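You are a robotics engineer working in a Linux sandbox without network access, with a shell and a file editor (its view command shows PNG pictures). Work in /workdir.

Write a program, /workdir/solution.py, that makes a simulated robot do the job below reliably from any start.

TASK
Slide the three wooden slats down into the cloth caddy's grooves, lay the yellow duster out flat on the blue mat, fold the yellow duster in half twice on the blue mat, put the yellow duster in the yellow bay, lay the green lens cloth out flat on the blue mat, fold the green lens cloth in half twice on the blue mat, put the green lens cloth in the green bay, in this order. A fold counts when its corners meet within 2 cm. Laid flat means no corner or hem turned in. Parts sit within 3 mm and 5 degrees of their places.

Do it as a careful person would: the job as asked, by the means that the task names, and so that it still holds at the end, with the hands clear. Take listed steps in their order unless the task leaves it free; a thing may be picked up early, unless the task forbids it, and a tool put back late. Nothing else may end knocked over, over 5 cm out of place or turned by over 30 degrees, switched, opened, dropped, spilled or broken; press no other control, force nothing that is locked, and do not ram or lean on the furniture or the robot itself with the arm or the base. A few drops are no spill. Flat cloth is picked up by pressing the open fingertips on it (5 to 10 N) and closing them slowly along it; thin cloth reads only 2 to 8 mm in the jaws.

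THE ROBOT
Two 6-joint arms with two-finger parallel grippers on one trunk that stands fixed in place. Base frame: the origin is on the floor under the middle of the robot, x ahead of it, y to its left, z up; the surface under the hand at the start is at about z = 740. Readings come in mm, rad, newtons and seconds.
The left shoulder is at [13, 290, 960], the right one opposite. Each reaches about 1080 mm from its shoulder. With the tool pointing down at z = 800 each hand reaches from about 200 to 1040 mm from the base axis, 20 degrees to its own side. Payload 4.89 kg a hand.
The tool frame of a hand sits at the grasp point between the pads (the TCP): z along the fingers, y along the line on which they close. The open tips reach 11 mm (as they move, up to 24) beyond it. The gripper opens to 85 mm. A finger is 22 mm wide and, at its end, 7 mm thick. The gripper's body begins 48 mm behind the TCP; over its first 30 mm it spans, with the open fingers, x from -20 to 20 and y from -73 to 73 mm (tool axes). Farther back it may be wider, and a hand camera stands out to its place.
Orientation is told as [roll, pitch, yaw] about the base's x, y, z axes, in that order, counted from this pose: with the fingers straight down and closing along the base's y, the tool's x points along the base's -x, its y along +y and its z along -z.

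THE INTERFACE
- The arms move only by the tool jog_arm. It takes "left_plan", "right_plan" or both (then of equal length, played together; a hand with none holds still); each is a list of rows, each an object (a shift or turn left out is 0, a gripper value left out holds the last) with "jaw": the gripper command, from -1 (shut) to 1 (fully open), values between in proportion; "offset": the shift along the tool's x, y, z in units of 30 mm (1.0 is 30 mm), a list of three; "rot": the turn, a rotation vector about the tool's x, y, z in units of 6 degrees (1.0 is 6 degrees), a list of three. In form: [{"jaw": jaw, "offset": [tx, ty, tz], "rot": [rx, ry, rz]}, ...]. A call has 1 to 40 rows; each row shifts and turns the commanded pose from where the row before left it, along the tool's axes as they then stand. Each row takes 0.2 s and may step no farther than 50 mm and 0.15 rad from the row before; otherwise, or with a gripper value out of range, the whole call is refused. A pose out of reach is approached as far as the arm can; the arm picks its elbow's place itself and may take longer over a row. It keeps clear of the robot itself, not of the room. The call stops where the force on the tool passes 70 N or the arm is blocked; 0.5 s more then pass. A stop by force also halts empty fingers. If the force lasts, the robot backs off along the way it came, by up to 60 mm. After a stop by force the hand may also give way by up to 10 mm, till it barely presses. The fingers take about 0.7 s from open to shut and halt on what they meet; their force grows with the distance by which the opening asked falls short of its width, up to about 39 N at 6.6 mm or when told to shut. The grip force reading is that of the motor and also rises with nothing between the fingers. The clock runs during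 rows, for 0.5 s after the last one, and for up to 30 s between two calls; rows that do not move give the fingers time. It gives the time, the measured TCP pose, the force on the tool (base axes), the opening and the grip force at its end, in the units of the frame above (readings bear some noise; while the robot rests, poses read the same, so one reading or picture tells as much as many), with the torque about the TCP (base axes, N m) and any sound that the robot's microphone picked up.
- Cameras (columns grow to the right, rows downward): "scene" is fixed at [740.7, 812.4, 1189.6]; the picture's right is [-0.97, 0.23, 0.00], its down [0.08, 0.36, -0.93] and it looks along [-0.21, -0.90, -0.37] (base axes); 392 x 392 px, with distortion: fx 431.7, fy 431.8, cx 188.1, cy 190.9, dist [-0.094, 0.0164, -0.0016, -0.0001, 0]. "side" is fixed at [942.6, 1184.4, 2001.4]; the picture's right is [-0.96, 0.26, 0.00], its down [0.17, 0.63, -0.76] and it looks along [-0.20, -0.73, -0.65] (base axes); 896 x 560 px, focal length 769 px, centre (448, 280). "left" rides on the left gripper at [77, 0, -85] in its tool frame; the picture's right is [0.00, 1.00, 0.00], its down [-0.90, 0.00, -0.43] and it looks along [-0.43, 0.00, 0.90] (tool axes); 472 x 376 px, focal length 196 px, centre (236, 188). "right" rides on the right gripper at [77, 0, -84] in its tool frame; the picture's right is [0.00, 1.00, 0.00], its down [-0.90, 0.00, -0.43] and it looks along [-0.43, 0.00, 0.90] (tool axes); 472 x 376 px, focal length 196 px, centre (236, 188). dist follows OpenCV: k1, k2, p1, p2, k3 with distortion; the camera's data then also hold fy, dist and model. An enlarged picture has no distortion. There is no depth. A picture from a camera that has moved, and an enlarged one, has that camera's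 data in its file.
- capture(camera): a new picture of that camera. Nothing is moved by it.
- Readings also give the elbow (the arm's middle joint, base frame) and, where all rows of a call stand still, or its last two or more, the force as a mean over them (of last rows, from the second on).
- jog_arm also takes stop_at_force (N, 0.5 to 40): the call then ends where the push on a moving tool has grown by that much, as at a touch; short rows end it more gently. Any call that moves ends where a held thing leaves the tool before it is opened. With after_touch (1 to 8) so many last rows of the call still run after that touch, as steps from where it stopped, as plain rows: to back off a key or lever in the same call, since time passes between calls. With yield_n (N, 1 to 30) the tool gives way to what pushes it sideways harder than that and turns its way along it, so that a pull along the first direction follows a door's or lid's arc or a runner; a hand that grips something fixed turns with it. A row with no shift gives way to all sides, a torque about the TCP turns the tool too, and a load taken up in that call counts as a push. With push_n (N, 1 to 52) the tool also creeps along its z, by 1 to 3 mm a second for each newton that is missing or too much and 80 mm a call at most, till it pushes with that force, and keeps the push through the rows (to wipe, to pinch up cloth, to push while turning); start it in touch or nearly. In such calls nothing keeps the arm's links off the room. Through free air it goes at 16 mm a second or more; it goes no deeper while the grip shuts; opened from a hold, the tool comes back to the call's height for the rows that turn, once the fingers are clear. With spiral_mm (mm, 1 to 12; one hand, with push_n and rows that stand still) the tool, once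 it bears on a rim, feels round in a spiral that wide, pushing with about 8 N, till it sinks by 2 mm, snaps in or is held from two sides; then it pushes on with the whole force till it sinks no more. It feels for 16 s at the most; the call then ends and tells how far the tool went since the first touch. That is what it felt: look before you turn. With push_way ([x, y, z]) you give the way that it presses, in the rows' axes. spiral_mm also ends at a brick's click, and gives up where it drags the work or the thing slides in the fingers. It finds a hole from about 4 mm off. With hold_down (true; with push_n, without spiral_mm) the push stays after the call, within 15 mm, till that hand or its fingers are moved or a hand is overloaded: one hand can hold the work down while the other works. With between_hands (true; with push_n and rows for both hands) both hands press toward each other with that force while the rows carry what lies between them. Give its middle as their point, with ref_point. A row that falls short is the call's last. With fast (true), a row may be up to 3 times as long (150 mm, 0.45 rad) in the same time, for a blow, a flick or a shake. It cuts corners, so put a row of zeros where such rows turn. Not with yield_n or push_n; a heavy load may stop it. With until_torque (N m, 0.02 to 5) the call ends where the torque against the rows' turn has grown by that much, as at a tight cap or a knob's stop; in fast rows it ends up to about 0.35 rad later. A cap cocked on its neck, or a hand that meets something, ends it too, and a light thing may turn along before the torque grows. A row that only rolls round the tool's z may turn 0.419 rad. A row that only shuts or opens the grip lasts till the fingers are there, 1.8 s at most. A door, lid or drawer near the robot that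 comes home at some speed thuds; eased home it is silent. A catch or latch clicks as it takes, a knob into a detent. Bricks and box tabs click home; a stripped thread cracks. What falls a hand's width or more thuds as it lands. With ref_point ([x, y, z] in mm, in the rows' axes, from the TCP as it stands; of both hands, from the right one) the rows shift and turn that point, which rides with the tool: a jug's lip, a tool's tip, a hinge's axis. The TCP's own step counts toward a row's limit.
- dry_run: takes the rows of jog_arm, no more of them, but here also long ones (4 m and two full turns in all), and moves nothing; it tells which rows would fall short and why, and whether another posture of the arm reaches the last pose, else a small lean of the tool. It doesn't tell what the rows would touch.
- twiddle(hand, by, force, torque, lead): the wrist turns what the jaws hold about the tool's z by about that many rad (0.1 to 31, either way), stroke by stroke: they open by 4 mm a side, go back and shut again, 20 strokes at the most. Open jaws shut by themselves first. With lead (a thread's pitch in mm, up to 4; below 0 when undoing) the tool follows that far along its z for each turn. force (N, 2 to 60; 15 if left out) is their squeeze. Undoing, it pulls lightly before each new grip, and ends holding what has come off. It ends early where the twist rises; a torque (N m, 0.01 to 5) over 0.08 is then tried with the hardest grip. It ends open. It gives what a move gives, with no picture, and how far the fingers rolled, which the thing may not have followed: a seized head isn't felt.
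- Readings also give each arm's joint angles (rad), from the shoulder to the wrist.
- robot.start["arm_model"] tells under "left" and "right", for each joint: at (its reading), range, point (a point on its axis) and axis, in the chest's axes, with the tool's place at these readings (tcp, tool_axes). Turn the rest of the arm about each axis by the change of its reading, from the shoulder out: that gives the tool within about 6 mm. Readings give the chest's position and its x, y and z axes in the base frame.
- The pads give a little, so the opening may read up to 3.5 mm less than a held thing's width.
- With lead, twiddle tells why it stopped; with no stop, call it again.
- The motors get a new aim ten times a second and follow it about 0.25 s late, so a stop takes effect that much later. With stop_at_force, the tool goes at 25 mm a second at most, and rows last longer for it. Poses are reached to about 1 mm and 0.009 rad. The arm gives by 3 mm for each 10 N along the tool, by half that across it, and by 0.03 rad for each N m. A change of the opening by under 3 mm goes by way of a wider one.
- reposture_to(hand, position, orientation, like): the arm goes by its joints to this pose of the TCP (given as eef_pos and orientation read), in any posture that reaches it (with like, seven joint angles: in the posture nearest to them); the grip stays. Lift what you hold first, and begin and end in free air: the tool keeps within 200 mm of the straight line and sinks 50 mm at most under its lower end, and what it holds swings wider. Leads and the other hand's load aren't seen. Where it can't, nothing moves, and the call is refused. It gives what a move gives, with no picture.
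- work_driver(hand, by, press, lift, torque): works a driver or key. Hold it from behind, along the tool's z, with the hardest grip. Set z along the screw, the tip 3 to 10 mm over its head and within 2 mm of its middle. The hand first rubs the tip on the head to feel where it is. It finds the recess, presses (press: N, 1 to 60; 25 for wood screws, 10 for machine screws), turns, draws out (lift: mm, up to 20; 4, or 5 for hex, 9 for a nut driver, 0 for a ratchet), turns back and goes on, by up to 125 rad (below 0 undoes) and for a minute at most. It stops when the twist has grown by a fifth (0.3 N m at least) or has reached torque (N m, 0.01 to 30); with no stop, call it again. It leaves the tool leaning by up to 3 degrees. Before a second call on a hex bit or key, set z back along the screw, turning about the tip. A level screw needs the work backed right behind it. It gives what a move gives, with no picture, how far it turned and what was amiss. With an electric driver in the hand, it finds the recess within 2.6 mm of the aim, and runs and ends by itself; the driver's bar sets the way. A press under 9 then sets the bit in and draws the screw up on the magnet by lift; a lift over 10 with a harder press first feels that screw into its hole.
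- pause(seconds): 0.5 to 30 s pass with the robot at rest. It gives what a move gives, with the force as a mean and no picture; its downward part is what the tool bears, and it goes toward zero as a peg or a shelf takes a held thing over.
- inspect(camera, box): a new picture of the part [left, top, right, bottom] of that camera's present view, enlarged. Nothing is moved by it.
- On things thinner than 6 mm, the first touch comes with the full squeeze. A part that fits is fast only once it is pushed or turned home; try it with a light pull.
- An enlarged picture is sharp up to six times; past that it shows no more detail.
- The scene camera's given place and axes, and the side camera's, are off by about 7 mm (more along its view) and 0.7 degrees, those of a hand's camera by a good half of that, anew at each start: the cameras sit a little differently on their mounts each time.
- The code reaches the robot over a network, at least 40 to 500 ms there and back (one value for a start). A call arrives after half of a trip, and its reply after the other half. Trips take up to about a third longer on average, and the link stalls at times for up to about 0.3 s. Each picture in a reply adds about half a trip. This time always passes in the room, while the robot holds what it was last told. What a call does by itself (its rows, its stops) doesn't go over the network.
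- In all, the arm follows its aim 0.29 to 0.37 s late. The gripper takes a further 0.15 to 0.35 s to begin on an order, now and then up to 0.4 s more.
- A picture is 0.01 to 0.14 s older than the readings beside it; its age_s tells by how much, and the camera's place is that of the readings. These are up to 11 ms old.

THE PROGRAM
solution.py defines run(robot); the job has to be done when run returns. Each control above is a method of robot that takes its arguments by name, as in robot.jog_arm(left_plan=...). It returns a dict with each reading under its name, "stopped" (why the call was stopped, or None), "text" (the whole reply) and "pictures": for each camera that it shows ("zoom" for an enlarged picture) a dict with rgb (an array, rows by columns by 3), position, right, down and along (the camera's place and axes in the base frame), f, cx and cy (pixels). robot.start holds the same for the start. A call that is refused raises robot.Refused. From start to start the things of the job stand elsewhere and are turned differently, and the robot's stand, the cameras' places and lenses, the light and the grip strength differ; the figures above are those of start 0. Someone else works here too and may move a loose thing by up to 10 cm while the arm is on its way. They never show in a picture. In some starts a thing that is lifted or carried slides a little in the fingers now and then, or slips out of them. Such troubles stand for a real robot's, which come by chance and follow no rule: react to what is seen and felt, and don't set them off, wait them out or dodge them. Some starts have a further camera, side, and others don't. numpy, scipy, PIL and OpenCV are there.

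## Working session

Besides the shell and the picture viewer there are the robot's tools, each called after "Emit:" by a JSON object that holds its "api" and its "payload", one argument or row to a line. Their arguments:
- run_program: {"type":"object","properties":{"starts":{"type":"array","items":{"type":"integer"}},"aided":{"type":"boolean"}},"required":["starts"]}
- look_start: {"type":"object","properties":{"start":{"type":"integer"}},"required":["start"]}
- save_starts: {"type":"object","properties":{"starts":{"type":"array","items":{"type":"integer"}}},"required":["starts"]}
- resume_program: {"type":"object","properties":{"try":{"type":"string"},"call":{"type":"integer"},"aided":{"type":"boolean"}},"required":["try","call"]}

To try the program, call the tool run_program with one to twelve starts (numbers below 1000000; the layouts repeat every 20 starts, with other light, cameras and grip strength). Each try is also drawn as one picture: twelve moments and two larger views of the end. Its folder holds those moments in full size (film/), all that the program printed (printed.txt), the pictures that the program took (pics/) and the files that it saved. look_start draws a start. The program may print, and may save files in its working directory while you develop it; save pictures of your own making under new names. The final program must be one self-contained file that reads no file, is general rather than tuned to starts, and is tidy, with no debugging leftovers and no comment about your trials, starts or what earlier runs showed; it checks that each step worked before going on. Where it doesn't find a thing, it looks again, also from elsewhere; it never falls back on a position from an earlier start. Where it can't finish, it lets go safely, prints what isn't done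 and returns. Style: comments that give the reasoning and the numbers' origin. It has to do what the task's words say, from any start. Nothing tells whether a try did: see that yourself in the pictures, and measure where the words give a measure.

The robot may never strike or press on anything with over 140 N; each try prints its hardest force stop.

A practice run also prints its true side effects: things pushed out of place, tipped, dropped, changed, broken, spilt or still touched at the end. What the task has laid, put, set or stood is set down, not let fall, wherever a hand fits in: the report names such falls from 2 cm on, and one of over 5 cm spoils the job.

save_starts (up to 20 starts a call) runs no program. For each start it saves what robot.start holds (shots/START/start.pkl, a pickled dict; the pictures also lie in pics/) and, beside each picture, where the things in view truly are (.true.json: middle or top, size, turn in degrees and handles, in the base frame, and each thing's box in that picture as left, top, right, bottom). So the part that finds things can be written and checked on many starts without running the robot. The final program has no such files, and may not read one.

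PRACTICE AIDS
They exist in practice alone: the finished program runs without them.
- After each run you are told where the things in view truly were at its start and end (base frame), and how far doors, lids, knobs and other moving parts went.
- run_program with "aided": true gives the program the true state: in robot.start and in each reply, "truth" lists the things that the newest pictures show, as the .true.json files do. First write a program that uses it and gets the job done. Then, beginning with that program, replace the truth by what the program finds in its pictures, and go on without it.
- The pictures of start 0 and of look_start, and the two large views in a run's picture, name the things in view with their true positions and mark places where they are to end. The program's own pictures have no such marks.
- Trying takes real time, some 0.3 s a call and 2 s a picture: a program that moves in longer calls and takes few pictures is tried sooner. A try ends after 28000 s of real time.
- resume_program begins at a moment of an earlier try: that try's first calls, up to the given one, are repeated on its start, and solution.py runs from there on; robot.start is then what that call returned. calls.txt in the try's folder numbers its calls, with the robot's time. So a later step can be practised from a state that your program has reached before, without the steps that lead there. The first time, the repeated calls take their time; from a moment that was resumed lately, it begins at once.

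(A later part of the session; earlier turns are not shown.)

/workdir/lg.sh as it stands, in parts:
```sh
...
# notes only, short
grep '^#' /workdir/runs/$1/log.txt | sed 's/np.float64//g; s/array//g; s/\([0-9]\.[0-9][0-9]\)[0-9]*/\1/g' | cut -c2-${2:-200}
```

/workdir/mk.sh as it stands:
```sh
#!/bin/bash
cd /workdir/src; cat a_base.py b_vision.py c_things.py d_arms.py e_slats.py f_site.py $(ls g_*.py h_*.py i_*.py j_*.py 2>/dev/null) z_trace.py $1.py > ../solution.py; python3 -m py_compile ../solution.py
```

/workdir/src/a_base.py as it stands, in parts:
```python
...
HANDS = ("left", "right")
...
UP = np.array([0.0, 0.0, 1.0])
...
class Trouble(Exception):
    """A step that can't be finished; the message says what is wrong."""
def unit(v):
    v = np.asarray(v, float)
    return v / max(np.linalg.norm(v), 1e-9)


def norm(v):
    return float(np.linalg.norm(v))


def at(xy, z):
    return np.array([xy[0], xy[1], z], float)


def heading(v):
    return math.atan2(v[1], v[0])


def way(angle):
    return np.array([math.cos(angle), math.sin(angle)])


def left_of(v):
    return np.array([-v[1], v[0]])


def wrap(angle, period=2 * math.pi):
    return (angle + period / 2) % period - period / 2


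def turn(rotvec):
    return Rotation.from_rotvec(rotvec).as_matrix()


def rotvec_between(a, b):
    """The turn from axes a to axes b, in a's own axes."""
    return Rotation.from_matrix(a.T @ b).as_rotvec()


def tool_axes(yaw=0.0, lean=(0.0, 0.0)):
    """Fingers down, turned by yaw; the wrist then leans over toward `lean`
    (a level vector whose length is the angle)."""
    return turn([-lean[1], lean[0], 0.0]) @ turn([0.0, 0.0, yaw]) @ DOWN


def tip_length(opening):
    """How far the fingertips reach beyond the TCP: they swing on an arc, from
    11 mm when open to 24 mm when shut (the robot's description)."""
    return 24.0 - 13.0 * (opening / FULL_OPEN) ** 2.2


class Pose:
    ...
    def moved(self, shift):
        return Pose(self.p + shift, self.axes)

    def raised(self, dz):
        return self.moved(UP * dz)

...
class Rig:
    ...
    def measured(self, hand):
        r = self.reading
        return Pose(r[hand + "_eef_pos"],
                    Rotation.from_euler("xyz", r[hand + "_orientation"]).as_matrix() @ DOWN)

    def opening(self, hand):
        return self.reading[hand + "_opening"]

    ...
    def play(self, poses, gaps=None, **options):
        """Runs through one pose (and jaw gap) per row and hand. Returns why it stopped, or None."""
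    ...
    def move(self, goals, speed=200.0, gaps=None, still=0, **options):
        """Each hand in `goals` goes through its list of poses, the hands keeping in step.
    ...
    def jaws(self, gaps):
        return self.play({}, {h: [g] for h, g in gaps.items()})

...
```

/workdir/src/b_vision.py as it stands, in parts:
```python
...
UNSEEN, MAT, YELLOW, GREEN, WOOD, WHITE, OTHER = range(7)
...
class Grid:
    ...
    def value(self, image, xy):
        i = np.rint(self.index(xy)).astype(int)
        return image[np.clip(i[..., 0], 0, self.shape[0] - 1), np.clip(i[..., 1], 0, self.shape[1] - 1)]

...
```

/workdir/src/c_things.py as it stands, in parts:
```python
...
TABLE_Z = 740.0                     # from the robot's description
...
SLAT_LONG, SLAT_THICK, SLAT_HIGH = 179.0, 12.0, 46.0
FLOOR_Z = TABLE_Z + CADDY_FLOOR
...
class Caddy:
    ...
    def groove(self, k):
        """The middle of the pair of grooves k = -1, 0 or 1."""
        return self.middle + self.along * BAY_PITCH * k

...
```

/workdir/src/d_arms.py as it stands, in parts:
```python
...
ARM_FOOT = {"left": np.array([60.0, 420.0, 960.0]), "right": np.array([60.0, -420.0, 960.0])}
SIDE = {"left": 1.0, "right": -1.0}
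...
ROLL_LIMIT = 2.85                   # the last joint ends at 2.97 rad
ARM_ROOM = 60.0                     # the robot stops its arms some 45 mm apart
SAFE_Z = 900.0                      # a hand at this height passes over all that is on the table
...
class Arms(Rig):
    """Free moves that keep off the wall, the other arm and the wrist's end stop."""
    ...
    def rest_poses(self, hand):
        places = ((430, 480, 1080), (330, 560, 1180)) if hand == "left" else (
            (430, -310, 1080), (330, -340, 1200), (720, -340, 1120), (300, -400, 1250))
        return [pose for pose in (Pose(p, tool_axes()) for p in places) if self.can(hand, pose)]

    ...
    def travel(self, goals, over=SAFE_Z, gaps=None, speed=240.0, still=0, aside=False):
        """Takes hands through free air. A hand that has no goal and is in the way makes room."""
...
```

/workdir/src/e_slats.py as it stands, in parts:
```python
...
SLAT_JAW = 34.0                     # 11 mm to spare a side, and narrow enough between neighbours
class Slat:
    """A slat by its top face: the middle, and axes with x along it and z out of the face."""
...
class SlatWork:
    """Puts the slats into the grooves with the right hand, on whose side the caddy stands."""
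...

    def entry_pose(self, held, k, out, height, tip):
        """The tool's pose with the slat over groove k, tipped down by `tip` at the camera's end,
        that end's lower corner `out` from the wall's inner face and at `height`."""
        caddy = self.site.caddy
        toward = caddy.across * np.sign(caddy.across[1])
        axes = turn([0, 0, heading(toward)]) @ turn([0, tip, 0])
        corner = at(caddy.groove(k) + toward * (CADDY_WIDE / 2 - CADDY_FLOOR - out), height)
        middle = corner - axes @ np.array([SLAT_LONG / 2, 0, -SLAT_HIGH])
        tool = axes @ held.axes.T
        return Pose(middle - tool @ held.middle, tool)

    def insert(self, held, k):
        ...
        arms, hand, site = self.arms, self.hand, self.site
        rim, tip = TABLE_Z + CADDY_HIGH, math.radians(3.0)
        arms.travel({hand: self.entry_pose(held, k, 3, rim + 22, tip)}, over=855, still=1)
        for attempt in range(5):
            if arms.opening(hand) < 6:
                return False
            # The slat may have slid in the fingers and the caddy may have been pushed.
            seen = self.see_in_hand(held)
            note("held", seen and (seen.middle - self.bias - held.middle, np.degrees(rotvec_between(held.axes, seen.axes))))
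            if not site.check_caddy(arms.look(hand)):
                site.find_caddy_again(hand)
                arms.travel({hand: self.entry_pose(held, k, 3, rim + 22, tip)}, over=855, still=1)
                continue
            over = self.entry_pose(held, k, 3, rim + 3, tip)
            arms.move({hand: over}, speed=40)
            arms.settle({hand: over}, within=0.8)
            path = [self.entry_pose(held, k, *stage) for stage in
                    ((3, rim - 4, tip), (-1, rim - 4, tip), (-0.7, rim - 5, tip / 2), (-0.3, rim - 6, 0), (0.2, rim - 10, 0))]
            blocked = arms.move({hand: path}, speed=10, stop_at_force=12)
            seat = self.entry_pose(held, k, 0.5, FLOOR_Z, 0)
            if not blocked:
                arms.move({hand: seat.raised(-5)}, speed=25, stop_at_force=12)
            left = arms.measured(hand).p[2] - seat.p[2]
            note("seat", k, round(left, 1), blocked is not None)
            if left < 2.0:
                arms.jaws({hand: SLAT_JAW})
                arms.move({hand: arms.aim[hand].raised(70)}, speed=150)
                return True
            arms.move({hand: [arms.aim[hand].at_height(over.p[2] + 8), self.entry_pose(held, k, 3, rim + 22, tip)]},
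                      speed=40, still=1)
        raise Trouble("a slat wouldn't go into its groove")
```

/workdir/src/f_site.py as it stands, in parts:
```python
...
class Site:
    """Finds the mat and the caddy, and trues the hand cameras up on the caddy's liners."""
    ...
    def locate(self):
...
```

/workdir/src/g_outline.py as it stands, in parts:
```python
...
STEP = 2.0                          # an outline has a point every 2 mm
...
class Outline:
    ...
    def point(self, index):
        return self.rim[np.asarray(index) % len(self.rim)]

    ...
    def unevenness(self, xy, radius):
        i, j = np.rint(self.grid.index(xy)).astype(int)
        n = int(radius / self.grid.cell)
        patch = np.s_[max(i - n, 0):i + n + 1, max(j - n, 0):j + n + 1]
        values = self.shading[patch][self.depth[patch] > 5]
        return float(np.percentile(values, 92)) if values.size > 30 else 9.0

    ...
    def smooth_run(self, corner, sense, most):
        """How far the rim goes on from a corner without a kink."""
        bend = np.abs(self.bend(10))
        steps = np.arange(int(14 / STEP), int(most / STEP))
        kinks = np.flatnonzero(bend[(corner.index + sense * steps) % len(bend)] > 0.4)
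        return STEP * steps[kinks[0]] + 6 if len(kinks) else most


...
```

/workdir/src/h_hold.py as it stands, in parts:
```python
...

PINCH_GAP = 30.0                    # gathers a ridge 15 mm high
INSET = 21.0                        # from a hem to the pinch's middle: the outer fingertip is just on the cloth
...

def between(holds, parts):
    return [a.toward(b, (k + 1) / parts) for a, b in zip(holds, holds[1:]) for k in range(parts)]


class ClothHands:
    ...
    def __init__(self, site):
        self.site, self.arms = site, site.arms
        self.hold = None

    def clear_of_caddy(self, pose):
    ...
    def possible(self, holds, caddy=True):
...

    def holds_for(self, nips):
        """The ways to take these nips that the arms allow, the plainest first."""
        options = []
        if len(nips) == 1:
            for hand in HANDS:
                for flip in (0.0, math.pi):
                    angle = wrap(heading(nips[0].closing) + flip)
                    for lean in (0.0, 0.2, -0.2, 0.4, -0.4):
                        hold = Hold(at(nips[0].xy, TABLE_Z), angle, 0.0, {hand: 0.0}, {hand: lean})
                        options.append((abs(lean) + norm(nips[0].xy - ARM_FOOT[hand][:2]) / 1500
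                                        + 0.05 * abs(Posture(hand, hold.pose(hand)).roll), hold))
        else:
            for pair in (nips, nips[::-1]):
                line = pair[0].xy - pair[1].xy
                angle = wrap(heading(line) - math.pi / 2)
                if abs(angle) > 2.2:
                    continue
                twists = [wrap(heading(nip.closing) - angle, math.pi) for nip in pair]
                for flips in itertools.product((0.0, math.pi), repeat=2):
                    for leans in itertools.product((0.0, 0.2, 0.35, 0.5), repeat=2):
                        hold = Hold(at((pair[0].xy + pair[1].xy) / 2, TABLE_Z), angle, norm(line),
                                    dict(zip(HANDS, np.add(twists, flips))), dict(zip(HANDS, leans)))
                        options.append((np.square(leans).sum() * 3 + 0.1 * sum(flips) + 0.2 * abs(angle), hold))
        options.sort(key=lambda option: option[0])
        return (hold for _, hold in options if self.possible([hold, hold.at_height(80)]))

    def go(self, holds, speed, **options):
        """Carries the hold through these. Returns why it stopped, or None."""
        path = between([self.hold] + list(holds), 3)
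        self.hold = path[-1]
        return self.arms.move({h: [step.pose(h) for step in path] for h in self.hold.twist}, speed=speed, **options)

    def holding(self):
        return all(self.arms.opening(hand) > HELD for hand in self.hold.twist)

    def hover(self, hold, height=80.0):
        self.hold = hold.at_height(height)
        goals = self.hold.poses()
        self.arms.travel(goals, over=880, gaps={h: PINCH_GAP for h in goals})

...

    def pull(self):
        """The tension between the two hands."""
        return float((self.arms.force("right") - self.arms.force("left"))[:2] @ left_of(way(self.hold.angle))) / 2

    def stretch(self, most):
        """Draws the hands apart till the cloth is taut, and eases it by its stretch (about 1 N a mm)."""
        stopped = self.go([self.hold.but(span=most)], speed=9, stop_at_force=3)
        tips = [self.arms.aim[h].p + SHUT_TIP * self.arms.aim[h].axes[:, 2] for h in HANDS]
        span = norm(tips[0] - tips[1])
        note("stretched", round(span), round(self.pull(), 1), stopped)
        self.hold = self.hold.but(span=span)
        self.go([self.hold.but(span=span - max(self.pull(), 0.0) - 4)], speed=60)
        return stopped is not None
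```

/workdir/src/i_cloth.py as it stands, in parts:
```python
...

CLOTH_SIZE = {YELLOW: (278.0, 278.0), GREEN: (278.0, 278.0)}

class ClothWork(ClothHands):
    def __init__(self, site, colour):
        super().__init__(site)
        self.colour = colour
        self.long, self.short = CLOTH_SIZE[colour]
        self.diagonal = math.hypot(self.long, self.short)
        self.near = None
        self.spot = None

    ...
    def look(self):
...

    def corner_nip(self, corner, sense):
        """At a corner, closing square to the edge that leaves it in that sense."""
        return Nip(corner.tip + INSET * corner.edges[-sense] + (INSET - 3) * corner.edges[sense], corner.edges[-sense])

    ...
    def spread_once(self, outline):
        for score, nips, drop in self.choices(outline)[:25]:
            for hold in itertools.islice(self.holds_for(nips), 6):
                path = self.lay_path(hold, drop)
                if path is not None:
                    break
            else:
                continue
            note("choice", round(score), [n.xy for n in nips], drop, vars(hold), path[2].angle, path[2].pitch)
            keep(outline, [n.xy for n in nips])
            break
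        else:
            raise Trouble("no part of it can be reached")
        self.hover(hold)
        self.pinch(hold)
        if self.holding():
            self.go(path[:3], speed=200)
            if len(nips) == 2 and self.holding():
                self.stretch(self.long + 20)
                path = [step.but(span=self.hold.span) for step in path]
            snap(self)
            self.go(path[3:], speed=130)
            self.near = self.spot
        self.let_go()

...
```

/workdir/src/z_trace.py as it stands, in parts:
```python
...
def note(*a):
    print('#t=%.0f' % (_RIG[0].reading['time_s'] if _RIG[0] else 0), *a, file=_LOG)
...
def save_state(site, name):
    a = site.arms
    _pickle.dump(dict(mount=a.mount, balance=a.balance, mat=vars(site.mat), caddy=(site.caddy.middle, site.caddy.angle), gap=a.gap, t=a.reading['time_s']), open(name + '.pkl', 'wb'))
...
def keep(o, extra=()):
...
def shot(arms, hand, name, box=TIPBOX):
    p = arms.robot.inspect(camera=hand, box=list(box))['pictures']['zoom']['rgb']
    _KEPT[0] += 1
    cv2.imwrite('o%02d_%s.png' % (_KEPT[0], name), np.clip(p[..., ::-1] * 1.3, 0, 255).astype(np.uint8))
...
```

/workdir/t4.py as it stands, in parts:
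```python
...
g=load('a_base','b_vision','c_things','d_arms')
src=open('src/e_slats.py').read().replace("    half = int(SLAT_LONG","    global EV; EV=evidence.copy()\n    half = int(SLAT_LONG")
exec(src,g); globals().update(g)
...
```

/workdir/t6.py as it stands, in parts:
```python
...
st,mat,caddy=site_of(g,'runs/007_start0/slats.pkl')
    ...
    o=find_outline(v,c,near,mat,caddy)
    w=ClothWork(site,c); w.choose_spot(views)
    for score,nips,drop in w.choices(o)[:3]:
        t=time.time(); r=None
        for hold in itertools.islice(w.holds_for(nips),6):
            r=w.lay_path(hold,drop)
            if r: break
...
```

```bash
cd /workdir; python3 - <<'E'
s=open('src/d_arms.py').read()
s=s.replace("ARM_ROOM = 60.0                     # the robot stops its arms some 45 mm apart","ARM_ROOM = 35.0                     # kept between the arms in free moves")
s=s.replace("(720, -340, 1120), (300, -400, 1250))","(720, -340, 1120))")
open('src/d_arms.py','w').write(s)
s=open('src/e_slats.py').read()
s=s.replace('''            if left < 2.0:
                arms.jaws({hand: SLAT_JAW})
                arms.move({hand: arms.aim[hand].raised(70)}, speed=150)
                return True
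''','''            # Stopped by the rim it would be 36 mm short; a few mm mean that it slid in the fingers.
            if left < 12.0:
                arms.jaws({hand: SLAT_JAW})
                arms.move({hand: arms.aim[hand].raised(70)}, speed=150)
                if left > 1.5:
                    self.press_home(k)
                return True
''')
s=s.replace('''            note("held", seen and (seen.middle - self.bias - held.middle, np.degrees(rotvec_between(held.axes, seen.axes))))
''','''            note("held", seen and (seen.middle - self.bias - held.middle, np.degrees(rotvec_between(held.axes, seen.axes))))
            if seen is not None:
                held = self.corrected(held, seen)
''')
s=s.replace('''    def entry_pose(self''','''    def corrected(self, held, seen):
        """Takes over only what stands out of the picture's noise: 1.5 mm along, 5 mm down, 2.5 degrees."""
        slid = seen.middle - self.bias - held.middle
        tipped = rotvec_between(held.axes, seen.axes)[1]
        return Slat(held.middle + slid * (np.abs(slid) > (1.5, math.inf, 5.0)),
                    held.axes @ turn([0, tipped * (abs(tipped) > math.radians(2.5)), 0]))

    def press_home(self, k):
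        """Presses on the slat with the shut fingertips and feels that its top is where it belongs."""
        arms, hand = self.arms, self.hand
        top = Pose(at(self.site.caddy.groove(k), FLOOR_Z + SLAT_HIGH + tip_length(0)), arms.aim[hand].axes)
        arms.jaws({hand: 0.0})
        arms.move({hand: top.raised(14)}, speed=80)
        arms.move({hand: top.raised(-5)}, speed=15, stop_at_force=10)
        proud = arms.measured(hand).p[2] - top.p[2]
        note("proud", proud)
        arms.move({hand: top.raised(45)}, speed=150)
        if proud > 2.5:
            raise Trouble("a slat sticks in its groove")

    def entry_pose(self''')
open('src/e_slats.py','w').write(s)

s=open('src/h_hold.py').read()
a=s.index("PINCH_GAP = 30.0"); b=s.index("def between(")
s=s[:a]+'''PINCH_GAP = 32.0                    # gathers a ridge 16 mm high
HEM_STRIP = 6.0                     # the cloth under the outer fingertip, which is 7 mm thick
HALF_FINGER = 11.0
PINCH_N = 7.0                       # the middle of the 5 to 10 N that the task names
HELD = 0.9                          # one pinched layer reads 1.5 to 2.5 mm, empty jaws 0.3 at most
SHUT_TIP = tip_length(0.0)


class Nip:
    """A place to pinch. The inner finger stays at `xy` and the outer one comes toward it along
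    `closing`, so that the rest of the cloth isn't pulled. `inward` is square to the edge being held."""

    def __init__(self, xy, closing, inward=None, gap=PINCH_GAP):
        self.xy, self.closing, self.gap = np.array(xy, float), unit(closing), gap
        self.inward = self.closing if inward is None else unit(inward)

    def fingertips(self):
        return self.xy + 3.5 * self.closing, self.xy - (self.gap + 3.5) * self.closing


class Hold:
    """One hand or two on an edge of cloth. The edge is square to `angle`, with the left hand at its
    left end and `middle` between the fingertips. Each hand has a twist from closing along `angle`
    and a lean that keeps both fingertips level; `pitch` leans both wrists along `angle`."""

    def __init__(self, middle, angle, span, twist, lean, pitch=0.0):
        self.middle, self.angle, self.span = np.array(middle, float), angle, span
        self.twist, self.lean, self.pitch = twist, lean, pitch

    def but(self, **changes):
        return Hold(**{**vars(self), **changes})

    def at_height(self, height):
        return self.but(middle=at(self.middle, TABLE_Z + height))

    def toward(self, goal, s):
        def mix(a, b):
            return {h: mix(a[h], b[h]) for h in a} if isinstance(a, dict) else a + s * (b - a)
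        return Hold(**{name: mix(value, vars(goal)[name]) for name, value in vars(self).items()})

    def pose(self, hand):
        """With no twist the camera is on the outside; a lean is toward the camera."""
        outward = self.angle + SIDE[hand] * math.pi / 2
        camera = outward + self.twist[hand]
        axes = turn(at(left_of(way(self.angle)), 0) * self.pitch) @ tool_axes(camera + math.pi, self.lean[hand] * way(camera))
        # A leaning fingertip stands on its corner.
        tip = self.middle + at(way(outward) * self.span / 2, HALF_FINGER * abs(axes[2, 0]) + 7 * abs(axes[2, 1]))
        return Pose(tip - SHUT_TIP * axes[:, 2], axes)

    def poses(self):
        return {hand: self.pose(hand) for hand in self.twist}


'''+s[b:]
a=s.index("    def holds_for("); b=s.index("    def go(")
s=s[:a]+'''    def holds_for(self, nips):
        """The ways to take these nips that the arms allow, the plainest first: each hand's nip, and the hold."""
        options = []
        for hands in ([("left",), ("right",)] if len(nips) == 1 else [HANDS, HANDS[::-1]]):
            by_hand = dict(zip(hands, nips))
            line = by_hand["left"].xy - by_hand["right"].xy if len(nips) == 2 else left_of(nips[0].inward)
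            angle = wrap(heading(line) - math.pi / 2)
            if len(nips) == 2 and abs(angle) > 2.2:
                continue
            middle = at(np.mean([nip.xy for nip in nips], axis=0), TABLE_Z)
            for flips in itertools.product((0.0, math.pi), repeat=len(nips)):
                twist = {h: wrap(heading(by_hand[h].closing) - angle, math.pi) + flip for h, flip in zip(hands, flips)}
                for leans in itertools.product((0.0, 0.17, -0.17, 0.3, -0.3), repeat=len(nips)):
                    hold = Hold(middle, angle, norm(line) * (len(nips) - 1), twist, dict(zip(hands, leans)))
                    cost = 3 * np.square(leans).sum() + 0.05 * sum(flips)
                    cost += 0.2 * abs(angle) if len(nips) == 2 else norm(middle - ARM_FOOT[hands[0]]) / 1500
                    options.append((cost, by_hand, hold))
        options.sort(key=lambda option: option[0])
        return ((by_hand, hold) for _, by_hand, hold in options if self.possible([hold, hold.at_height(80)]))

    def squared(self, hold, nips):
        """The hold with each hand turned so that its bit of edge runs toward the other hand."""
        return hold.but(twist={h: t - wrap(heading(nips[h].inward) - hold.angle, math.pi) for h, t in hold.twist.items()})

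'''+s[b:]
a=s.index("    def hover("); b=s.index("    def pull(")
s=s[:a]+'''    def jaw_rows(self, gaps):
        """Poses that keep the inner fingers where they are while the jaws go through these gaps."""
        arms = self.arms
        return {h: [arms.aim[h].moved(self.outer[h] * (gap - arms.gap[h]) / 2 * unit(at(arms.aim[h].axes[:, 1], 0)))
                    for gap in gaps[h]] for h in gaps}

    def hover(self, nips, hold, height=80.0):
        self.nips, self.hold = nips, hold
        poses = hold.poses()
        self.outer = {h: -np.sign(poses[h].axes[:2, 1] @ nips[h].closing) for h in nips}
        self.open_poses = {h: poses[h].moved(at(-nips[h].closing * nips[h].gap / 2, 0)) for h in nips}
        self.arms.travel({h: p.raised(height) for h, p in self.open_poses.items()}, over=880,
                         gaps={h: nips[h].gap for h in nips})

    def pinch(self):
        """Presses the open fingertips on the cloth and shuts them slowly."""
        arms = self.arms
        arms.move({h: p.raised(4) for h, p in self.open_poses.items()}, speed=70)
        arms.play({h: [arms.aim[h]] * 3 for h in self.nips}, push_n=PINCH_N)
        gaps = {h: list(np.linspace(nip.gap, 0, int(min(n.gap for n in self.nips.values()) / 3.2) + 1)[1:]) + [0.0] * 3
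                for h, nip in self.nips.items()}
        arms.play(self.jaw_rows(gaps), gaps, push_n=PINCH_N)
        note("pinched", [arms.opening(h) for h in self.nips])

    def smooth_out(self):
        """The pinch backward: the outer fingers draw the ridges flat."""
        arms = self.arms
        arms.play({h: [arms.aim[h]] * 3 for h in self.nips}, push_n=4)
        gaps = {h: list(np.linspace(0, nip.gap + 4, 9)[1:]) + [nip.gap + 4] * 2 for h, nip in self.nips.items()}
        arms.play(self.jaw_rows(gaps), gaps, push_n=4)
        self.withdraw()

    def let_go(self):
        self.arms.jaws({h: PINCH_GAP for h in self.nips})
        self.withdraw()

    def withdraw(self):
        arms = self.arms
        arms.move({h: [arms.aim[h].raised(15), arms.aim[h].raised(80)] for h in self.nips}, speed=120)

'''+s[b:]
s=s.replace('''        tips = [self.arms.aim[h].p''','''        tips = [self.arms.aim[h].p''').replace("round(self.pull(), 1), stopped)","round(self.pull(), 1), bool(stopped))")
s=s.replace("        self.hold = None\n","        self.hold = self.nips = self.outer = self.open_poses = None\n")
open('src/h_hold.py','w').write(s)

s=open('src/i_cloth.py').read()
s=s.replace("CLOTH_SIZE = {YELLOW: (278.0, 278.0), GREEN: (278.0, 278.0)}","CLOTH_SIDE = 275.0                  # both cloths, as measured on them")
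s=s.replace('''        self.long, self.short = CLOTH_SIZE[colour]
        self.diagonal = math.hypot(self.long, self.short)
''','''        self.misses = []
''')
a=s.index("    def corner_nip(")
s=s[:a]+'''    def corner_nips(self, corner, sense):
        """At a corner, for holding the edge that leaves it in that sense: closing along it, and square to it."""
        along, inward = corner.edges[sense], corner.edges[-sense]
        deep, shallow = PINCH_GAP + HEM_STRIP, HALF_FINGER + 2
        return (Nip(corner.tip + deep * along + shallow * inward, along, inward),
                Nip(corner.tip + shallow * along + deep * inward, inward))

    def hem_nip(self, outline, index):
        middle, along, _ = outline.line(index, 1, -12, 12)
        return Nip(middle + (PINCH_GAP + HEM_STRIP) * left_of(along), left_of(along))

    def risk(self, outline, nip):
        """A fingertip that lands on a fold takes more layers, or keeps the other tip off the cloth."""
        inner, outer = nip.fingertips()
        off_cloth = outline.grid.value(outline.depth, inner) < 6
        return (12 * min(outline.unevenness(inner, 11), 8) + 200 * off_cloth
                + 70 * sum(norm(nip.xy - miss) < 15 for miss in self.misses))

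    def choices(self, outline):
        """Where to take the cloth next, the most promising first, with the length that will hang.
        Under a held stretch of hem the cloth hangs flat, so a corner and the farthest bit of hem
        that can be followed from it bring out the whole edge below that corner."""
        found, side = [], CLOTH_SIDE

        def offer(score, nips, drop):
            found.append((score - sum(self.risk(outline, nip) for nip in nips), nips, drop))

        for corner in outline.corners:
            for sense in (1, -1):
                run = outline.smooth_run(corner, sense, side + 20)
                end = outline.point(corner.index + sense * int(run / STEP))
                for style, first in enumerate(self.corner_nips(corner, sense)):
                    for second in outline.corners:
                        if second is not corner and norm(second.tip - end) < 15 and run > 0.85 * side:
                            for other_style, nip in enumerate(self.corner_nips(second, -sense)):
                                offer(400 - 60 * (corner.doubt + second.doubt) - 30 * (style + other_style), [first, nip], side)
                    for length in np.arange(min(run, side) - 16, 75, -15):
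                        nip = self.hem_nip(outline, corner.index + sense * int(length / STEP))
                        if norm(nip.xy - first.xy) > 55:
                            offer(40 + min(length, 140) + 0.1 * length - 60 * corner.doubt, [first, nip], math.hypot(side, side - length) - 20)
                    offer(-10 - 60 * corner.doubt, [first], 1.41 * side - 25)
        # Hung up by any other point, the cloth ends in a corner.
        for index in range(0, len(outline.rim), 12):
            nip = self.hem_nip(outline, index)
            offer(-150 + 0.3 * norm(nip.xy - outline.middle), [nip], 1.3 * side)
        found.sort(key=lambda choice: -choice[0])
        return found

    def lay_path(self, nips, hold, drop):
        """Up till the cloth hangs free, round to the work place, and down, hem first, in a slope that is
        longer than the cloth, so that the mat draws it out."""
        two = len(nips) == 2
        square = self.squared(hold, nips)
        forward = -np.sign(sum(nip.inward for nip in nips.values()) @ way(hold.angle))
        angles = (0.0, 0.35, -0.35, 0.7, -0.7) if two else hold.angle + np.radians([0, 45, -45, 90, -90, 135, -135, 180])
        for lean in (0.0, 0.15, 0.3):
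            for angle in angles:
                ahead = forward * way(angle)
                first = square.but(middle=at(self.spot - ahead * (drop / 2 + 25), TABLE_Z + drop + 15), angle=angle,
                                   pitch=-lean * math.cos(angle), lean=square.lean if two else dict.fromkeys(nips, 0.0))
                last = first.but(middle=at(self.spot + ahead * (drop / 2 - 15), TABLE_Z + 6), pitch=0.0)
                up = hold.but(middle=at(hold.middle[:2] + 0.3 * (first.middle - hold.middle)[:2] * two, TABLE_Z + drop + 15))
                path = [hold.at_height(60), up, first, first.at_height(drop - 15), last]
                if self.possible(between([hold] + path, 2)):
                    return path
        return None

    def spread_once(self, outline):
        for score, nips, drop in self.choices(outline)[:40]:
            for nips, hold in itertools.islice(self.holds_for(nips), 5):
                path = self.lay_path(nips, hold, drop)
                if path is not None:
                    break
            else:
                continue
            note("choice", round(score), round(drop), hold.angle, hold.twist, hold.lean, path[2].angle, path[2].pitch)
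            keep(outline, [p for n in nips.values() for p in n.fingertips()])
            break
        else:
            raise Trouble("no part of it can be reached")
        self.hover(nips, hold)
        self.pinch()
        self.go(path[:1], speed=100)
        if not self.holding():
            self.misses += [nip.xy for h, nip in nips.items() if self.arms.opening(h) <= HELD]
            self.go([hold.at_height(8)], speed=100)
            return self.let_go()
        self.misses = []
        self.go(path[1:3], speed=200)
        if len(nips) == 2 and self.holding():
            self.stretch(CLOTH_SIDE + 20)
            path = [step.but(span=self.hold.span) for step in path]
        note("hung", [self.arms.opening(h) for h in nips])
        snap(self)
        self.go(path[3:], speed=130)
        self.near = self.spot
        self.smooth_out()

    def is_flat(self, outline):
        tips = np.array([c.tip for c in outline.corners if c.doubt < 3])
        sides = np.linalg.norm(tips - np.roll(tips, 1, axis=0), axis=1) if len(tips) else []
        note("outline", outline.area, np.round(sides), [round(c.doubt, 1) for c in outline.corners])
        return len(tips) == 4 and min(sides) > CLOTH_SIDE - 12 and outline.area > 0.95 * CLOTH_SIDE ** 2

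    def lay_flat(self):
        for _ in range(8):
            outline = self.look()
            if self.is_flat(outline):
                return outline
            self.spread_once(outline)
        raise Trouble("it couldn't be laid flat")
'''
open('src/i_cloth.py','w').write(s)
E
cat > src/exp6.py <<'E'
import os
def snap(work):
    pass
def fold_test(w,o,V):
    arms=w.arms
    cs=[c for c in o.corners if c.doubt<3]
    # edge from cs[i] to cs[i+1]; fold away from the robot or toward it
    for i in sorted(range(4),key=lambda i:-(cs[i].edges[-1]+cs[(i+1)%4].edges[1])[0]*V.get('dir',1)):
        a,b,c,d=[cs[(i+k)%4] for k in range(4)]; break
    u=unit(b.tip-a.tip); f=left_of(u); gap=V.get('gap',32); strip=V.get('strip',5)
    nips=[]
    for tip,al in ((a.tip,u),(b.tip,-u)):
        st=V['style']
        if st=='X': nips.append(Nip(tip+13*al+(gap+strip)*f,f,f,gap))
        if st=='Y': nips.append(Nip(tip+(gap+strip)*al+12*f,al,f,gap))
        if st=='Z': cl=unit(al-f); nips.append(Nip(tip+24*unit(al+f)+cl*gap/2,cl,f,gap))
        if st=='T': cl=unit(al+f); nips.append(Nip(tip+(gap+strip+3)*cl,cl,f,gap))
    inset=(nips[0].xy-a.tip)@f
    target=(c.tip+d.tip)/2-f*V.get('back',inset)
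    for nips2,hold in itertools.islice(w.holds_for(nips),12):
        sg=np.sign(f@way(hold.angle)); P=V.get('pitch',0)*sg
        m0=hold.middle[:2]; L=norm(target-m0)
        path=[hold.but(middle=at(m0+(target-m0)*s,TABLE_Z+z),pitch=P*k,span=hold.span-2) for s,z,k in ((0.1,30,0.1),(0.35,85,0.5),(0.65,85,0.9),(0.9,30,1),(1,V.get('h',5),1))]
        if w.possible(between([hold]+path,2)): break
    else: note('NOFOLD'); return
    keep(o,[p for n in nips for p in n.fingertips()])
    w.hover(nips2,hold); w.pinch()
    w.go(path,speed=90)
    note('carried',[arms.opening(h) for h in HANDS])
    robot=arms.robot
    box=[150,170,330,350]
    shot(arms,'left','held',(136,120,336,280))
    rel=V['rel']; F=at(f,0)
    if rel in('sweep','sweepwide'):
        arms.play({h:[arms.aim[h]]*3 for h in HANDS},push_n=3)
        arms.move({h:arms.aim[h].raised(V.get('sh',2.0)) for h in HANDS},speed=20)
        g=8 if rel=='sweep' else 30
        for h in HANDS: w.outer[h]*=-1
        if rel=='sweepwide': arms.play(w.jaw_rows({h:[g/3,2*g/3,g,g] for h in HANDS}),{h:[g/3,2*g/3,g,g] for h in HANDS})
        else: arms.jaws({h:g for h in HANDS})
        D={h:F if V['style']!='T' else at(unit(f+SIDE[h]*left_of(way(hold.angle))),0) for h in HANDS}
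        arms.move({h:arms.aim[h].moved(D[h]*50) for h in HANDS},speed=40)
    elif rel=='loose':
        arms.jaws({h:6 for h in HANDS})
        arms.move({h:arms.aim[h].moved(F*55-UP*(V['h']-5)) for h in HANDS},speed=40)
    elif rel=='axis':
        g=[8,16,22,22]
        if V['style']=='X': arms.jaws({h:12 for h in HANDS})
        else: arms.play(w.jaw_rows({h:g for h in HANDS}),{h:g for h in HANDS})
        arms.move({h:arms.aim[h].moved(F*50+UP*5) for h in HANDS},speed=50)
    shot(arms,'left','rel',(136,120,336,280))
    arms.move({h:arms.aim[h].raised(90) for h in HANDS},speed=120)
    w.near=(target+m0)/2+f*70
    o=w.look(); keep(o,[c.tip,d.tip])
VARS={0:dict(style='X',rel='sweep'),2:dict(style='X',rel='sweepwide'),
 7:dict(style='X',rel='axis',gap=28,strip=-6,pitch=0.8),8:dict(style='Y',rel='axis',pitch=1.2,back=12),
 9:dict(style='Z',rel='axis',pitch=1.0,back=14),13:dict(style='X',rel='loose',h=12),
 15:dict(style='T',rel='sweep'),16:dict(style='Y',rel='axis',pitch=0.8,h=15,back=14),
 3:dict(style='X',rel='sweep',gap=26,strip=-2),6:dict(style='Z',rel='axis',pitch=0.6,back=14,h=12)}
@guarded
def run(robot):
    V=VARS[int(os.getcwd().split('start')[-1])%20]
    arms=Arms(robot); site=Site(arms)
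    site.locate()
    SlatWork(site).run()
    save_state(site,'slats'); note('SLATS DONE',V)
    for colour in (YELLOW,GREEN):
        w=ClothWork(site,colour)
        try: o=w.lay_flat(); note('FLAT'); fold_test(w,o,V)
        except Trouble as e: note('TROUBLE',e)
        if colour==GREEN: break
        o=w.look()
        for nips,hold in w.holds_for([Nip(o.middle,(1,0),gap=60)]):
            if 'left' in hold.twist: break
        w.hover(nips,hold); w.pinch()
        bay=site.caddy.bay(YELLOW)
        arms.travel({'right':arms.rest_poses('right')[-1]})
        w.go([hold.at_height(240),hold.at_height(240).but(middle=at(bay,980)),hold.but(middle=at(bay,810))],speed=200); w.let_go()
E
./mk.sh exp6; sed -i 's/for score,nips,drop in w.choices(o)\[:3\]/for score,nips0,drop in w.choices(o)[:2]/; s/for hold in itertools.islice(w.holds_for(nips),6)/for nips,hold in itertools.islice(w.holds_for(nips0),6)/; s/w.lay_path(hold,drop)/w.lay_path(nips,hold,drop)/; s/for n in nips\]/for n in nips0]/; s/w.choose_spot(views)/w.spot=np.array([592,130.])/' t6.py; python3 t6.py | sed 's/np.float64//g; s/\([0-9]\.[0-9][0-9]\)[0-9]*/\1/g' | cut -c1-260
```

```text
115 [array([519.75, 171.67]), array([513.9 , 313.33])] 275.0 (0.04, {'right': -0.77, 'left': 0.82}, {'right': 0.17, 'left': -0.17}, 0.0, -0.0, array([ 754.5,  130. , 1030. ]), array([469.5, 130. , 746. ])) 1.6
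115 [array([513.9 , 313.33]), array([519.75, 171.67])] 275.0 (0.04, {'left': 0.82, 'right': -0.77}, {'left': -0.17, 'right': 0.17}, 0.0, -0.0, array([ 754.5,  130. , 1030. ]), array([469.5, 130. , 746. ])) 2.0
-88 [array([ 479.85, -461.23])] 362.75 None 0.0
-88 [array([ 479.85, -461.23])] 362.75 None 0.0
151 [array([570.14, 292.16]), array([566.2 , 160.13])] 283.75 (-0.02, {'left': 0.08, 'right': 0.04}, {'left': 0.17, 'right': 0.17}, 0.0, -0.0, array([ 425.12,  130.  , 1038.75]), array([718.88, 130.  , 746.  ])) 0.1
151 [array([570.14, 292.16]), array([566.6, 145.7])] 277.69 (-0.02, {'left': 0.07, 'right': 0.05}, {'left': 0.0, 'right': 0.17}, 0.0, -0.0, array([ 428.15,  130.  , 1032.69]), array([715.85, 130.  , 746.  ])) 0.1
```

```bash
cd /workdir; python3 - <<'E'
s=open('src/h_hold.py').read()
s=s.replace("itertools.product((0.0, 0.17, -0.17, 0.3, -0.3), repeat=len(nips))","itertools.product(LEANS[:5 if len(nips) == 2 else 7], repeat=len(nips))")
s=s.replace("SHUT_TIP = tip_length(0.0)\n","SHUT_TIP = tip_length(0.0)\nLEANS = (0.0, 0.17, -0.17, 0.3, -0.3, 0.42, -0.42)\n")
open('src/h_hold.py','w').write(s)
E
sed -i 's/w.choices(o)\[:2\]/w.choices(o)[:(12 if c==GREEN else 0)]/' t6.py;  python3 t6.py | sed 's/np.float64//g; s/\([0-9]\.[0-9][0-9]\)[0-9]*/\1/g' | cut -c1-200; ./mk.sh exp6
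```

```text
-88 [array([ 479.85, -461.23])] 362.75 None 0.0
-88 [array([ 479.85, -461.23])] 362.75 None 0.0
-113 [array([ 510.35, -446.07])] 362.75 (-0.36, {'right': 0.0}, {'right': -0.3}, (-1.14), -0.0, array([ 677.12,  -58.  , 1117.75]), array([523.38, 281.56, 746.  ])) 0.0
-113 [array([ 510.35, -446.07])] 362.75 (-1.85, {'right': 1.49}, {'right': -0.3}, (-1.07), -0.0, array([ 690.42,  -51.4 , 1117.75]), array([512.66, 276.24, 746.  ])) 0.0
-143 [array([ 527.39, -483.04])] 357.5 None 0.0
-147 [array([ 478.16, -460.96])] 357.5 None 0.2
-149 [array([ 502.75, -484.82])] 357.5 (-0.09, {'right': 0.0}, {'right': -0.42}, (-0.87), -0.0, array([ 721.99,  -26.9 , 1112.5 ]), array([487.53, 256.09, 746.  ])) 0.1
-159 [array([ 502.78, -484.95])] 357.5 (0.20, {'right': 0.0}, {'right': -0.42}, (-1.36), -0.0, array([ 633.95,  -69.39, 1112.5 ]), array([558.29, 290.24, 746.  ])) 0.1
-161 [array([ 586.21, -453.18])] 357.5 None 0.0
-166 [array([ 619.11, -419.38])] 357.5 (2.48, {'right': 0.0}, {'right': 0.17}, (3.26), 0.0, array([ 389.91,  104.02, 1112.5 ]), array([754.41, 150.88, 746.  ])) 0.0
-166 [array([ 623.83, -404.36])] 357.5 (-0.59, {'right': 0.0}, {'right': -0.17}, (-1.38), -0.0, array([ 630.47,  -70.09, 1112.5 ]), array([561.08, 290.8 , 746.  ])) 0.0
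-171 [array([ 622.1 , -394.05])] 357.5 (-1.72, {'right': 0.0}, {'right': 0.17}, (-1.72), 0.0, array([ 561.18,  -71.41, 1112.5 ]), array([616.77, 291.87, 746.  ])) 0.0
```

Emit:
{"api": "run_program", "payload": {
  "starts": [0,2,3,6,7,8,9,13,15,16]
}}

```text
start 0: the program ran to its end; ended at 689 s after 295 calls; force stops 0; side effects: none; picture: runs/013_start0/film.png
truly, at the start (base frame, mm): cloth caddy middle [635.0, -200.0, 760.0], turned -90.0 degrees; caddy slat middle [497.0, 8.0, 763.0], turned -134.0 degrees; caddy slat middle [701.0, 105.0, 763.0], turned 88.0 degrees; caddy slat middle [633.0, 29.0, 763.0], turned 88.0 degrees; yellow duster middle [554.0, 263.0, 754.0]; blue mat top [670.0, 100.0, 740.0], turned 90.0 degrees; yellow bay top [541.0, -200.0, 744.0], turned 0.0 degrees; green lens cloth middle [592.0, -436.0, 756.0]; green bay top [729.0, -200.0, 744.0], turned 0.0 degrees
truly, at the end (base frame, mm): cloth caddy middle [635.0, -196.0, 760.0], turned -90.0 degrees; caddy slat middle [635.0, -196.0, 767.0], turned 90.0 degrees; caddy slat middle [823.0, -196.0, 767.0], turned 90.0 degrees; caddy slat middle [446.0, -197.0, 767.0], turned 90.0 degrees; yellow duster middle [552.0, -186.0, 769.0]; blue mat top [670.0, 100.0, 740.0], turned 90.0 degrees; yellow bay top [541.0, -196.0, 744.0], turned 0.0 degrees; green lens cloth middle [703.0, 166.0, 743.0]; green bay top [729.0, -196.0, 744.0], turned 0.0 degrees

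start 2: the program ran to its end; ended at 803 s after 330 calls; force stops 0; side effects: none; picture: runs/013_start2/film.png
truly, at the start (base frame, mm): cloth caddy middle [540.0, -180.0, 760.0], turned -89.0 degrees; caddy slat middle [426.0, 74.0, 763.0], turned -88.0 degrees; caddy slat middle [481.0, 123.0, 763.0], turned 89.0 degrees; caddy slat middle [565.0, 75.0, 763.0], turned 111.0 degrees; yellow duster middle [454.0, 266.0, 756.0]; blue mat top [570.0, 100.0, 740.0], turned 90.0 degrees; yellow bay top [446.0, -182.0, 744.0], turned 1.0 degrees; green lens cloth middle [492.0, -437.0, 756.0]; green bay top [634.0, -179.0, 744.0], turned 1.0 degrees
truly, at the end (base frame, mm): cloth caddy middle [539.0, -179.0, 760.0], turned -89.0 degrees; caddy slat middle [539.0, -179.0, 767.0], turned 91.0 degrees; caddy slat middle [351.0, -183.0, 767.0], turned -89.0 degrees; caddy slat middle [727.0, -177.0, 767.0], turned 91.0 degrees; yellow duster middle [444.0, -182.0, 774.0]; blue mat top [570.0, 100.0, 740.0], turned 90.0 degrees; yellow bay top [445.0, -181.0, 744.0], turned 1.0 degrees; green lens cloth middle [573.0, 142.0, 742.0]; green bay top [633.0, -178.0, 744.0], turned 1.0 degrees; red t-shirt middle [656.0, 582.0, 774.0]; orange t-shirt middle [873.0, 593.0, 771.0]

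start 3: the program ran to its end; ended at 870 s after 331 calls; force stops 0; side effects: none; picture: runs/013_start3/film.png
truly, at the start (base frame, mm): cloth caddy middle [460.0, -223.0, 760.0], turned -89.0 degrees; caddy slat middle [342.0, 32.0, 763.0], turned 82.0 degrees; caddy slat middle [452.0, 9.0, 763.0], turned -101.0 degrees; caddy slat middle [613.0, -10.0, 763.0], turned -82.0 degrees; yellow duster middle [404.0, 213.0, 754.0]; blue mat top [520.0, 50.0, 740.0], turned 90.0 degrees; yellow bay top [366.0, -225.0, 744.0], turned 1.0 degrees; green lens cloth middle [442.0, -487.0, 756.0]; green bay top [554.0, -222.0, 744.0], turned 1.0 degrees
truly, at the end (base frame, mm): cloth caddy middle [460.0, -221.0, 760.0], turned -89.0 degrees; caddy slat middle [272.0, -223.0, 767.0], turned -89.0 degrees; caddy slat middle [648.0, -218.0, 767.0], turned 91.0 degrees; caddy slat middle [459.0, -220.0, 767.0], turned -89.0 degrees; yellow duster middle [364.0, -225.0, 767.0]; blue mat top [520.0, 50.0, 740.0], turned 90.0 degrees; yellow bay top [366.0, -222.0, 744.0], turned 1.0 degrees; green lens cloth middle [574.0, 103.0, 742.0]; green bay top [554.0, -219.0, 744.0], turned 1.0 degrees; red t-shirt middle [606.0, 531.0, 774.0]; orange t-shirt middle [823.0, 543.0, 771.0]

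start 6: the program ran to its end; ended at 648 s after 260 calls; force stops 0; side effects: none; picture: runs/013_start6/film.png
truly, at the start (base frame, mm): cloth caddy middle [435.0, -200.0, 760.0], turned -90.0 degrees; caddy slat middle [283.0, -9.0, 763.0], turned -131.0 degrees; caddy slat middle [584.0, 99.0, 763.0], turned 97.0 degrees; caddy slat middle [431.0, 5.0, 763.0], turned 73.0 degrees; yellow duster middle [354.0, 263.0, 754.0]; blue mat top [470.0, 100.0, 740.0], turned 90.0 degrees; yellow bay top [341.0, -200.0, 744.0], turned 0.0 degrees; green lens cloth middle [392.0, -437.0, 756.0]; green bay top [529.0, -200.0, 744.0], turned 0.0 degrees
truly, at the end (base frame, mm): cloth caddy middle [437.0, -196.0, 760.0], turned -90.0 degrees; caddy slat middle [625.0, -197.0, 767.0], turned 90.0 degrees; caddy slat middle [249.0, -197.0, 767.0], turned 90.0 degrees; caddy slat middle [437.0, -197.0, 767.0], turned -90.0 degrees; yellow duster middle [328.0, -196.0, 768.0]; blue mat top [470.0, 100.0, 740.0], turned 90.0 degrees; yellow bay top [343.0, -197.0, 744.0], turned 0.0 degrees; green lens cloth middle [552.0, 127.0, 742.0]; green bay top [531.0, -196.0, 744.0], turned 0.0 degrees

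start 7: the program ran to its end; ended at 602 s after 289 calls; force stops 0; side effects: none; picture: runs/013_start7/film.png
truly, at the start (base frame, mm): cloth caddy middle [532.0, -201.0, 760.0], turned -90.0 degrees; caddy slat middle [404.0, 54.0, 763.0], turned 107.0 degrees; caddy slat middle [494.0, 43.0, 763.0], turned -80.0 degrees; caddy slat middle [652.0, 94.0, 763.0], turned 3.0 degrees; yellow duster middle [454.0, 263.0, 754.0]; blue mat top [570.0, 100.0, 740.0], turned 90.0 degrees; yellow bay top [438.0, -202.0, 744.0], turned 0.0 degrees; green lens cloth middle [492.0, -437.0, 756.0]; green bay top [626.0, -200.0, 744.0], turned 0.0 degrees
truly, at the end (base frame, mm): cloth caddy middle [533.0, -199.0, 760.0], turned -90.0 degrees; caddy slat middle [345.0, -199.0, 767.0], turned 90.0 degrees; caddy slat middle [720.0, -199.0, 767.0], turned -90.0 degrees; caddy slat middle [533.0, -199.0, 767.0], turned -90.0 degrees; yellow duster middle [430.0, -213.0, 773.0]; blue mat top [570.0, 100.0, 740.0], turned 90.0 degrees; yellow bay top [439.0, -199.0, 744.0], turned 0.0 degrees; green lens cloth middle [576.0, 126.0, 742.0]; green bay top [627.0, -198.0, 744.0], turned 0.0 degrees

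start 8: the program ran to its end; ended at 78 s after 48 calls; force stops 0; side effects: none; picture: runs/013_start8/film.png
truly, at the start (base frame, mm): cloth caddy middle [520.0, -157.0, 760.0], turned -91.0 degrees; caddy slat middle [393.0, 74.0, 763.0], turned 116.0 degrees; caddy slat middle [581.0, 75.0, 763.0], turned 176.0 degrees; caddy slat middle [640.0, -5.0, 763.0], turned -13.0 degrees; yellow duster middle [454.0, 263.0, 754.0]; blue mat top [570.0, 100.0, 740.0], turned 90.0 degrees; yellow bay top [426.0, -155.0, 744.0], turned -1.0 degrees; green lens cloth middle [492.0, -437.0, 756.0]; green bay top [614.0, -159.0, 744.0], turned -1.0 degrees
truly, at the end (base frame, mm): cloth caddy middle [520.0, -157.0, 760.0], turned -91.0 degrees; caddy slat middle [393.0, 74.0, 763.0], turned 116.0 degrees; caddy slat middle [585.0, 91.0, 746.0], turned 175.0 degrees; caddy slat middle [708.0, -161.0, 767.0], turned -91.0 degrees; yellow duster middle [454.0, 263.0, 754.0]; blue mat top [570.0, 100.0, 740.0], turned 90.0 degrees; yellow bay top [426.0, -155.0, 744.0], turned -1.0 degrees; green lens cloth middle [492.0, -437.0, 756.0]; green bay top [614.0, -159.0, 744.0], turned -1.0 degrees
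EXC Trouble('a free move was stopped: stopped in row 1 (right hand): the held thing left the tool; the commanded pose is now the measured one')

start 9: the program ran to its end; ended at 742 s after 323 calls; force stops 0; side effects: none; picture: runs/013_start9/film.png
truly, at the start (base frame, mm): cloth caddy middle [527.0, -196.0, 760.0], turned -90.0 degrees; caddy slat middle [347.0, 124.0, 763.0], turned -84.0 degrees; caddy slat middle [638.0, 68.0, 763.0], turned -69.0 degrees; caddy slat middle [440.0, 93.0, 763.0], turned -120.0 degrees; yellow duster middle [454.0, 263.0, 754.0]; blue mat top [570.0, 100.0, 740.0], turned 90.0 degrees; yellow bay top [433.0, -195.0, 744.0], turned 0.0 degrees; green lens cloth middle [492.0, -437.0, 756.0]; green bay top [621.0, -196.0, 744.0], turned 0.0 degrees
truly, at the end (base frame, mm): cloth caddy middle [532.0, -194.0, 760.0], turned -90.0 degrees; caddy slat middle [344.0, -194.0, 767.0], turned 90.0 degrees; caddy slat middle [532.0, -194.0, 767.0], turned -90.0 degrees; caddy slat middle [720.0, -194.0, 767.0], turned 90.0 degrees; yellow duster middle [430.0, -186.0, 770.0]; blue mat top [570.0, 100.0, 740.0], turned 90.0 degrees; yellow bay top [438.0, -194.0, 744.0], turned 0.0 degrees; green lens cloth middle [536.0, 50.0, 762.0]; green bay top [626.0, -194.0, 744.0], turned 0.0 degrees

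start 13: the program ran to its end; ended at 669 s after 302 calls; force stops 0; side effects: none; picture: runs/013_start13/film.png
truly, at the start (base frame, mm): cloth caddy middle [635.0, -200.0, 760.0], turned -90.0 degrees; caddy slat middle [465.0, 28.0, 763.0], turned -93.0 degrees; caddy slat middle [629.0, 1.0, 763.0], turned -83.0 degrees; caddy slat middle [535.0, 79.0, 763.0], turned -100.0 degrees; yellow duster middle [555.0, 265.0, 755.0]; blue mat top [670.0, 100.0, 740.0], turned 90.0 degrees; yellow bay top [541.0, -200.0, 744.0], turned 0.0 degrees; green lens cloth middle [592.0, -436.0, 756.0]; green bay top [729.0, -200.0, 744.0], turned 0.0 degrees
truly, at the end (base frame, mm): cloth caddy middle [634.0, -198.0, 760.0], turned -90.0 degrees; caddy slat middle [634.0, -199.0, 767.0], turned 90.0 degrees; caddy slat middle [446.0, -199.0, 767.0], turned -90.0 degrees; caddy slat middle [822.0, -197.0, 767.0], turned 90.0 degrees; yellow duster middle [536.0, -209.0, 769.0]; blue mat top [670.0, 100.0, 740.0], turned 90.0 degrees; yellow bay top [540.0, -198.0, 744.0], turned 0.0 degrees; green lens cloth middle [704.0, 123.0, 743.0]; green bay top [728.0, -198.0, 744.0], turned 0.0 degrees

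start 15: the program ran to its end; ended at 87 s after 51 calls; force stops 0; side effects: none; picture: runs/013_start15/film.png
truly, at the start (base frame, mm): cloth caddy middle [635.0, -200.0, 760.0], turned -90.0 degrees; caddy slat middle [742.0, 47.0, 763.0], turned 98.0 degrees; caddy slat middle [484.0, 100.0, 763.0], turned 109.0 degrees; caddy slat middle [630.0, 61.0, 763.0], turned -84.0 degrees; yellow duster middle [554.0, 263.0, 754.0]; blue mat top [670.0, 100.0, 740.0], turned 90.0 degrees; yellow bay top [541.0, -200.0, 744.0], turned 0.0 degrees; green lens cloth middle [592.0, -436.0, 756.0]; green bay top [729.0, -200.0, 744.0], turned 0.0 degrees
truly, at the end (base frame, mm): cloth caddy middle [635.0, -199.0, 760.0], turned -90.0 degrees; caddy slat middle [742.0, 47.0, 763.0], turned 98.0 degrees; caddy slat middle [823.0, -201.0, 785.0], turned 90.0 degrees; caddy slat middle [630.0, 61.0, 763.0], turned -84.0 degrees; yellow duster middle [554.0, 263.0, 754.0]; blue mat top [670.0, 100.0, 740.0], turned 90.0 degrees; yellow bay top [541.0, -199.0, 744.0], turned 0.0 degrees; green lens cloth middle [592.0, -436.0, 756.0]; green bay top [729.0, -198.0, 744.0], turned 0.0 degrees
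EXC Trouble('a slat sticks in its groove')

start 16: the program ran to its end; ended at 705 s after 315 calls; force stops 0; side effects: none; picture: runs/013_start16/film.png
truly, at the start (base frame, mm): cloth caddy middle [648.0, -171.0, 760.0], turned -90.0 degrees; caddy slat middle [546.0, 68.0, 763.0], turned -102.0 degrees; caddy slat middle [785.0, -13.0, 763.0], turned 172.0 degrees; caddy slat middle [697.0, 108.0, 763.0], turned 52.0 degrees; yellow duster middle [554.0, 263.0, 754.0]; blue mat top [670.0, 100.0, 740.0], turned 90.0 degrees; yellow bay top [554.0, -172.0, 744.0], turned 0.0 degrees; green lens cloth middle [592.0, -437.0, 756.0]; green bay top [742.0, -171.0, 744.0], turned 0.0 degrees
truly, at the end (base frame, mm): cloth caddy middle [648.0, -169.0, 760.0], turned -90.0 degrees; caddy slat middle [836.0, -167.0, 767.0], turned 90.0 degrees; caddy slat middle [460.0, -170.0, 767.0], turned 90.0 degrees; caddy slat middle [648.0, -168.0, 767.0], turned -90.0 degrees; yellow duster middle [561.0, -166.0, 774.0]; blue mat top [670.0, 100.0, 740.0], turned 90.0 degrees; yellow bay top [554.0, -170.0, 744.0], turned 0.0 degrees; green lens cloth middle [579.0, 178.0, 744.0]; green bay top [742.0, -168.0, 744.0], turned 0.0 degrees; red t-shirt middle [756.0, 581.0, 774.0]; orange t-shirt middle [973.0, 592.0, 771.0]
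```

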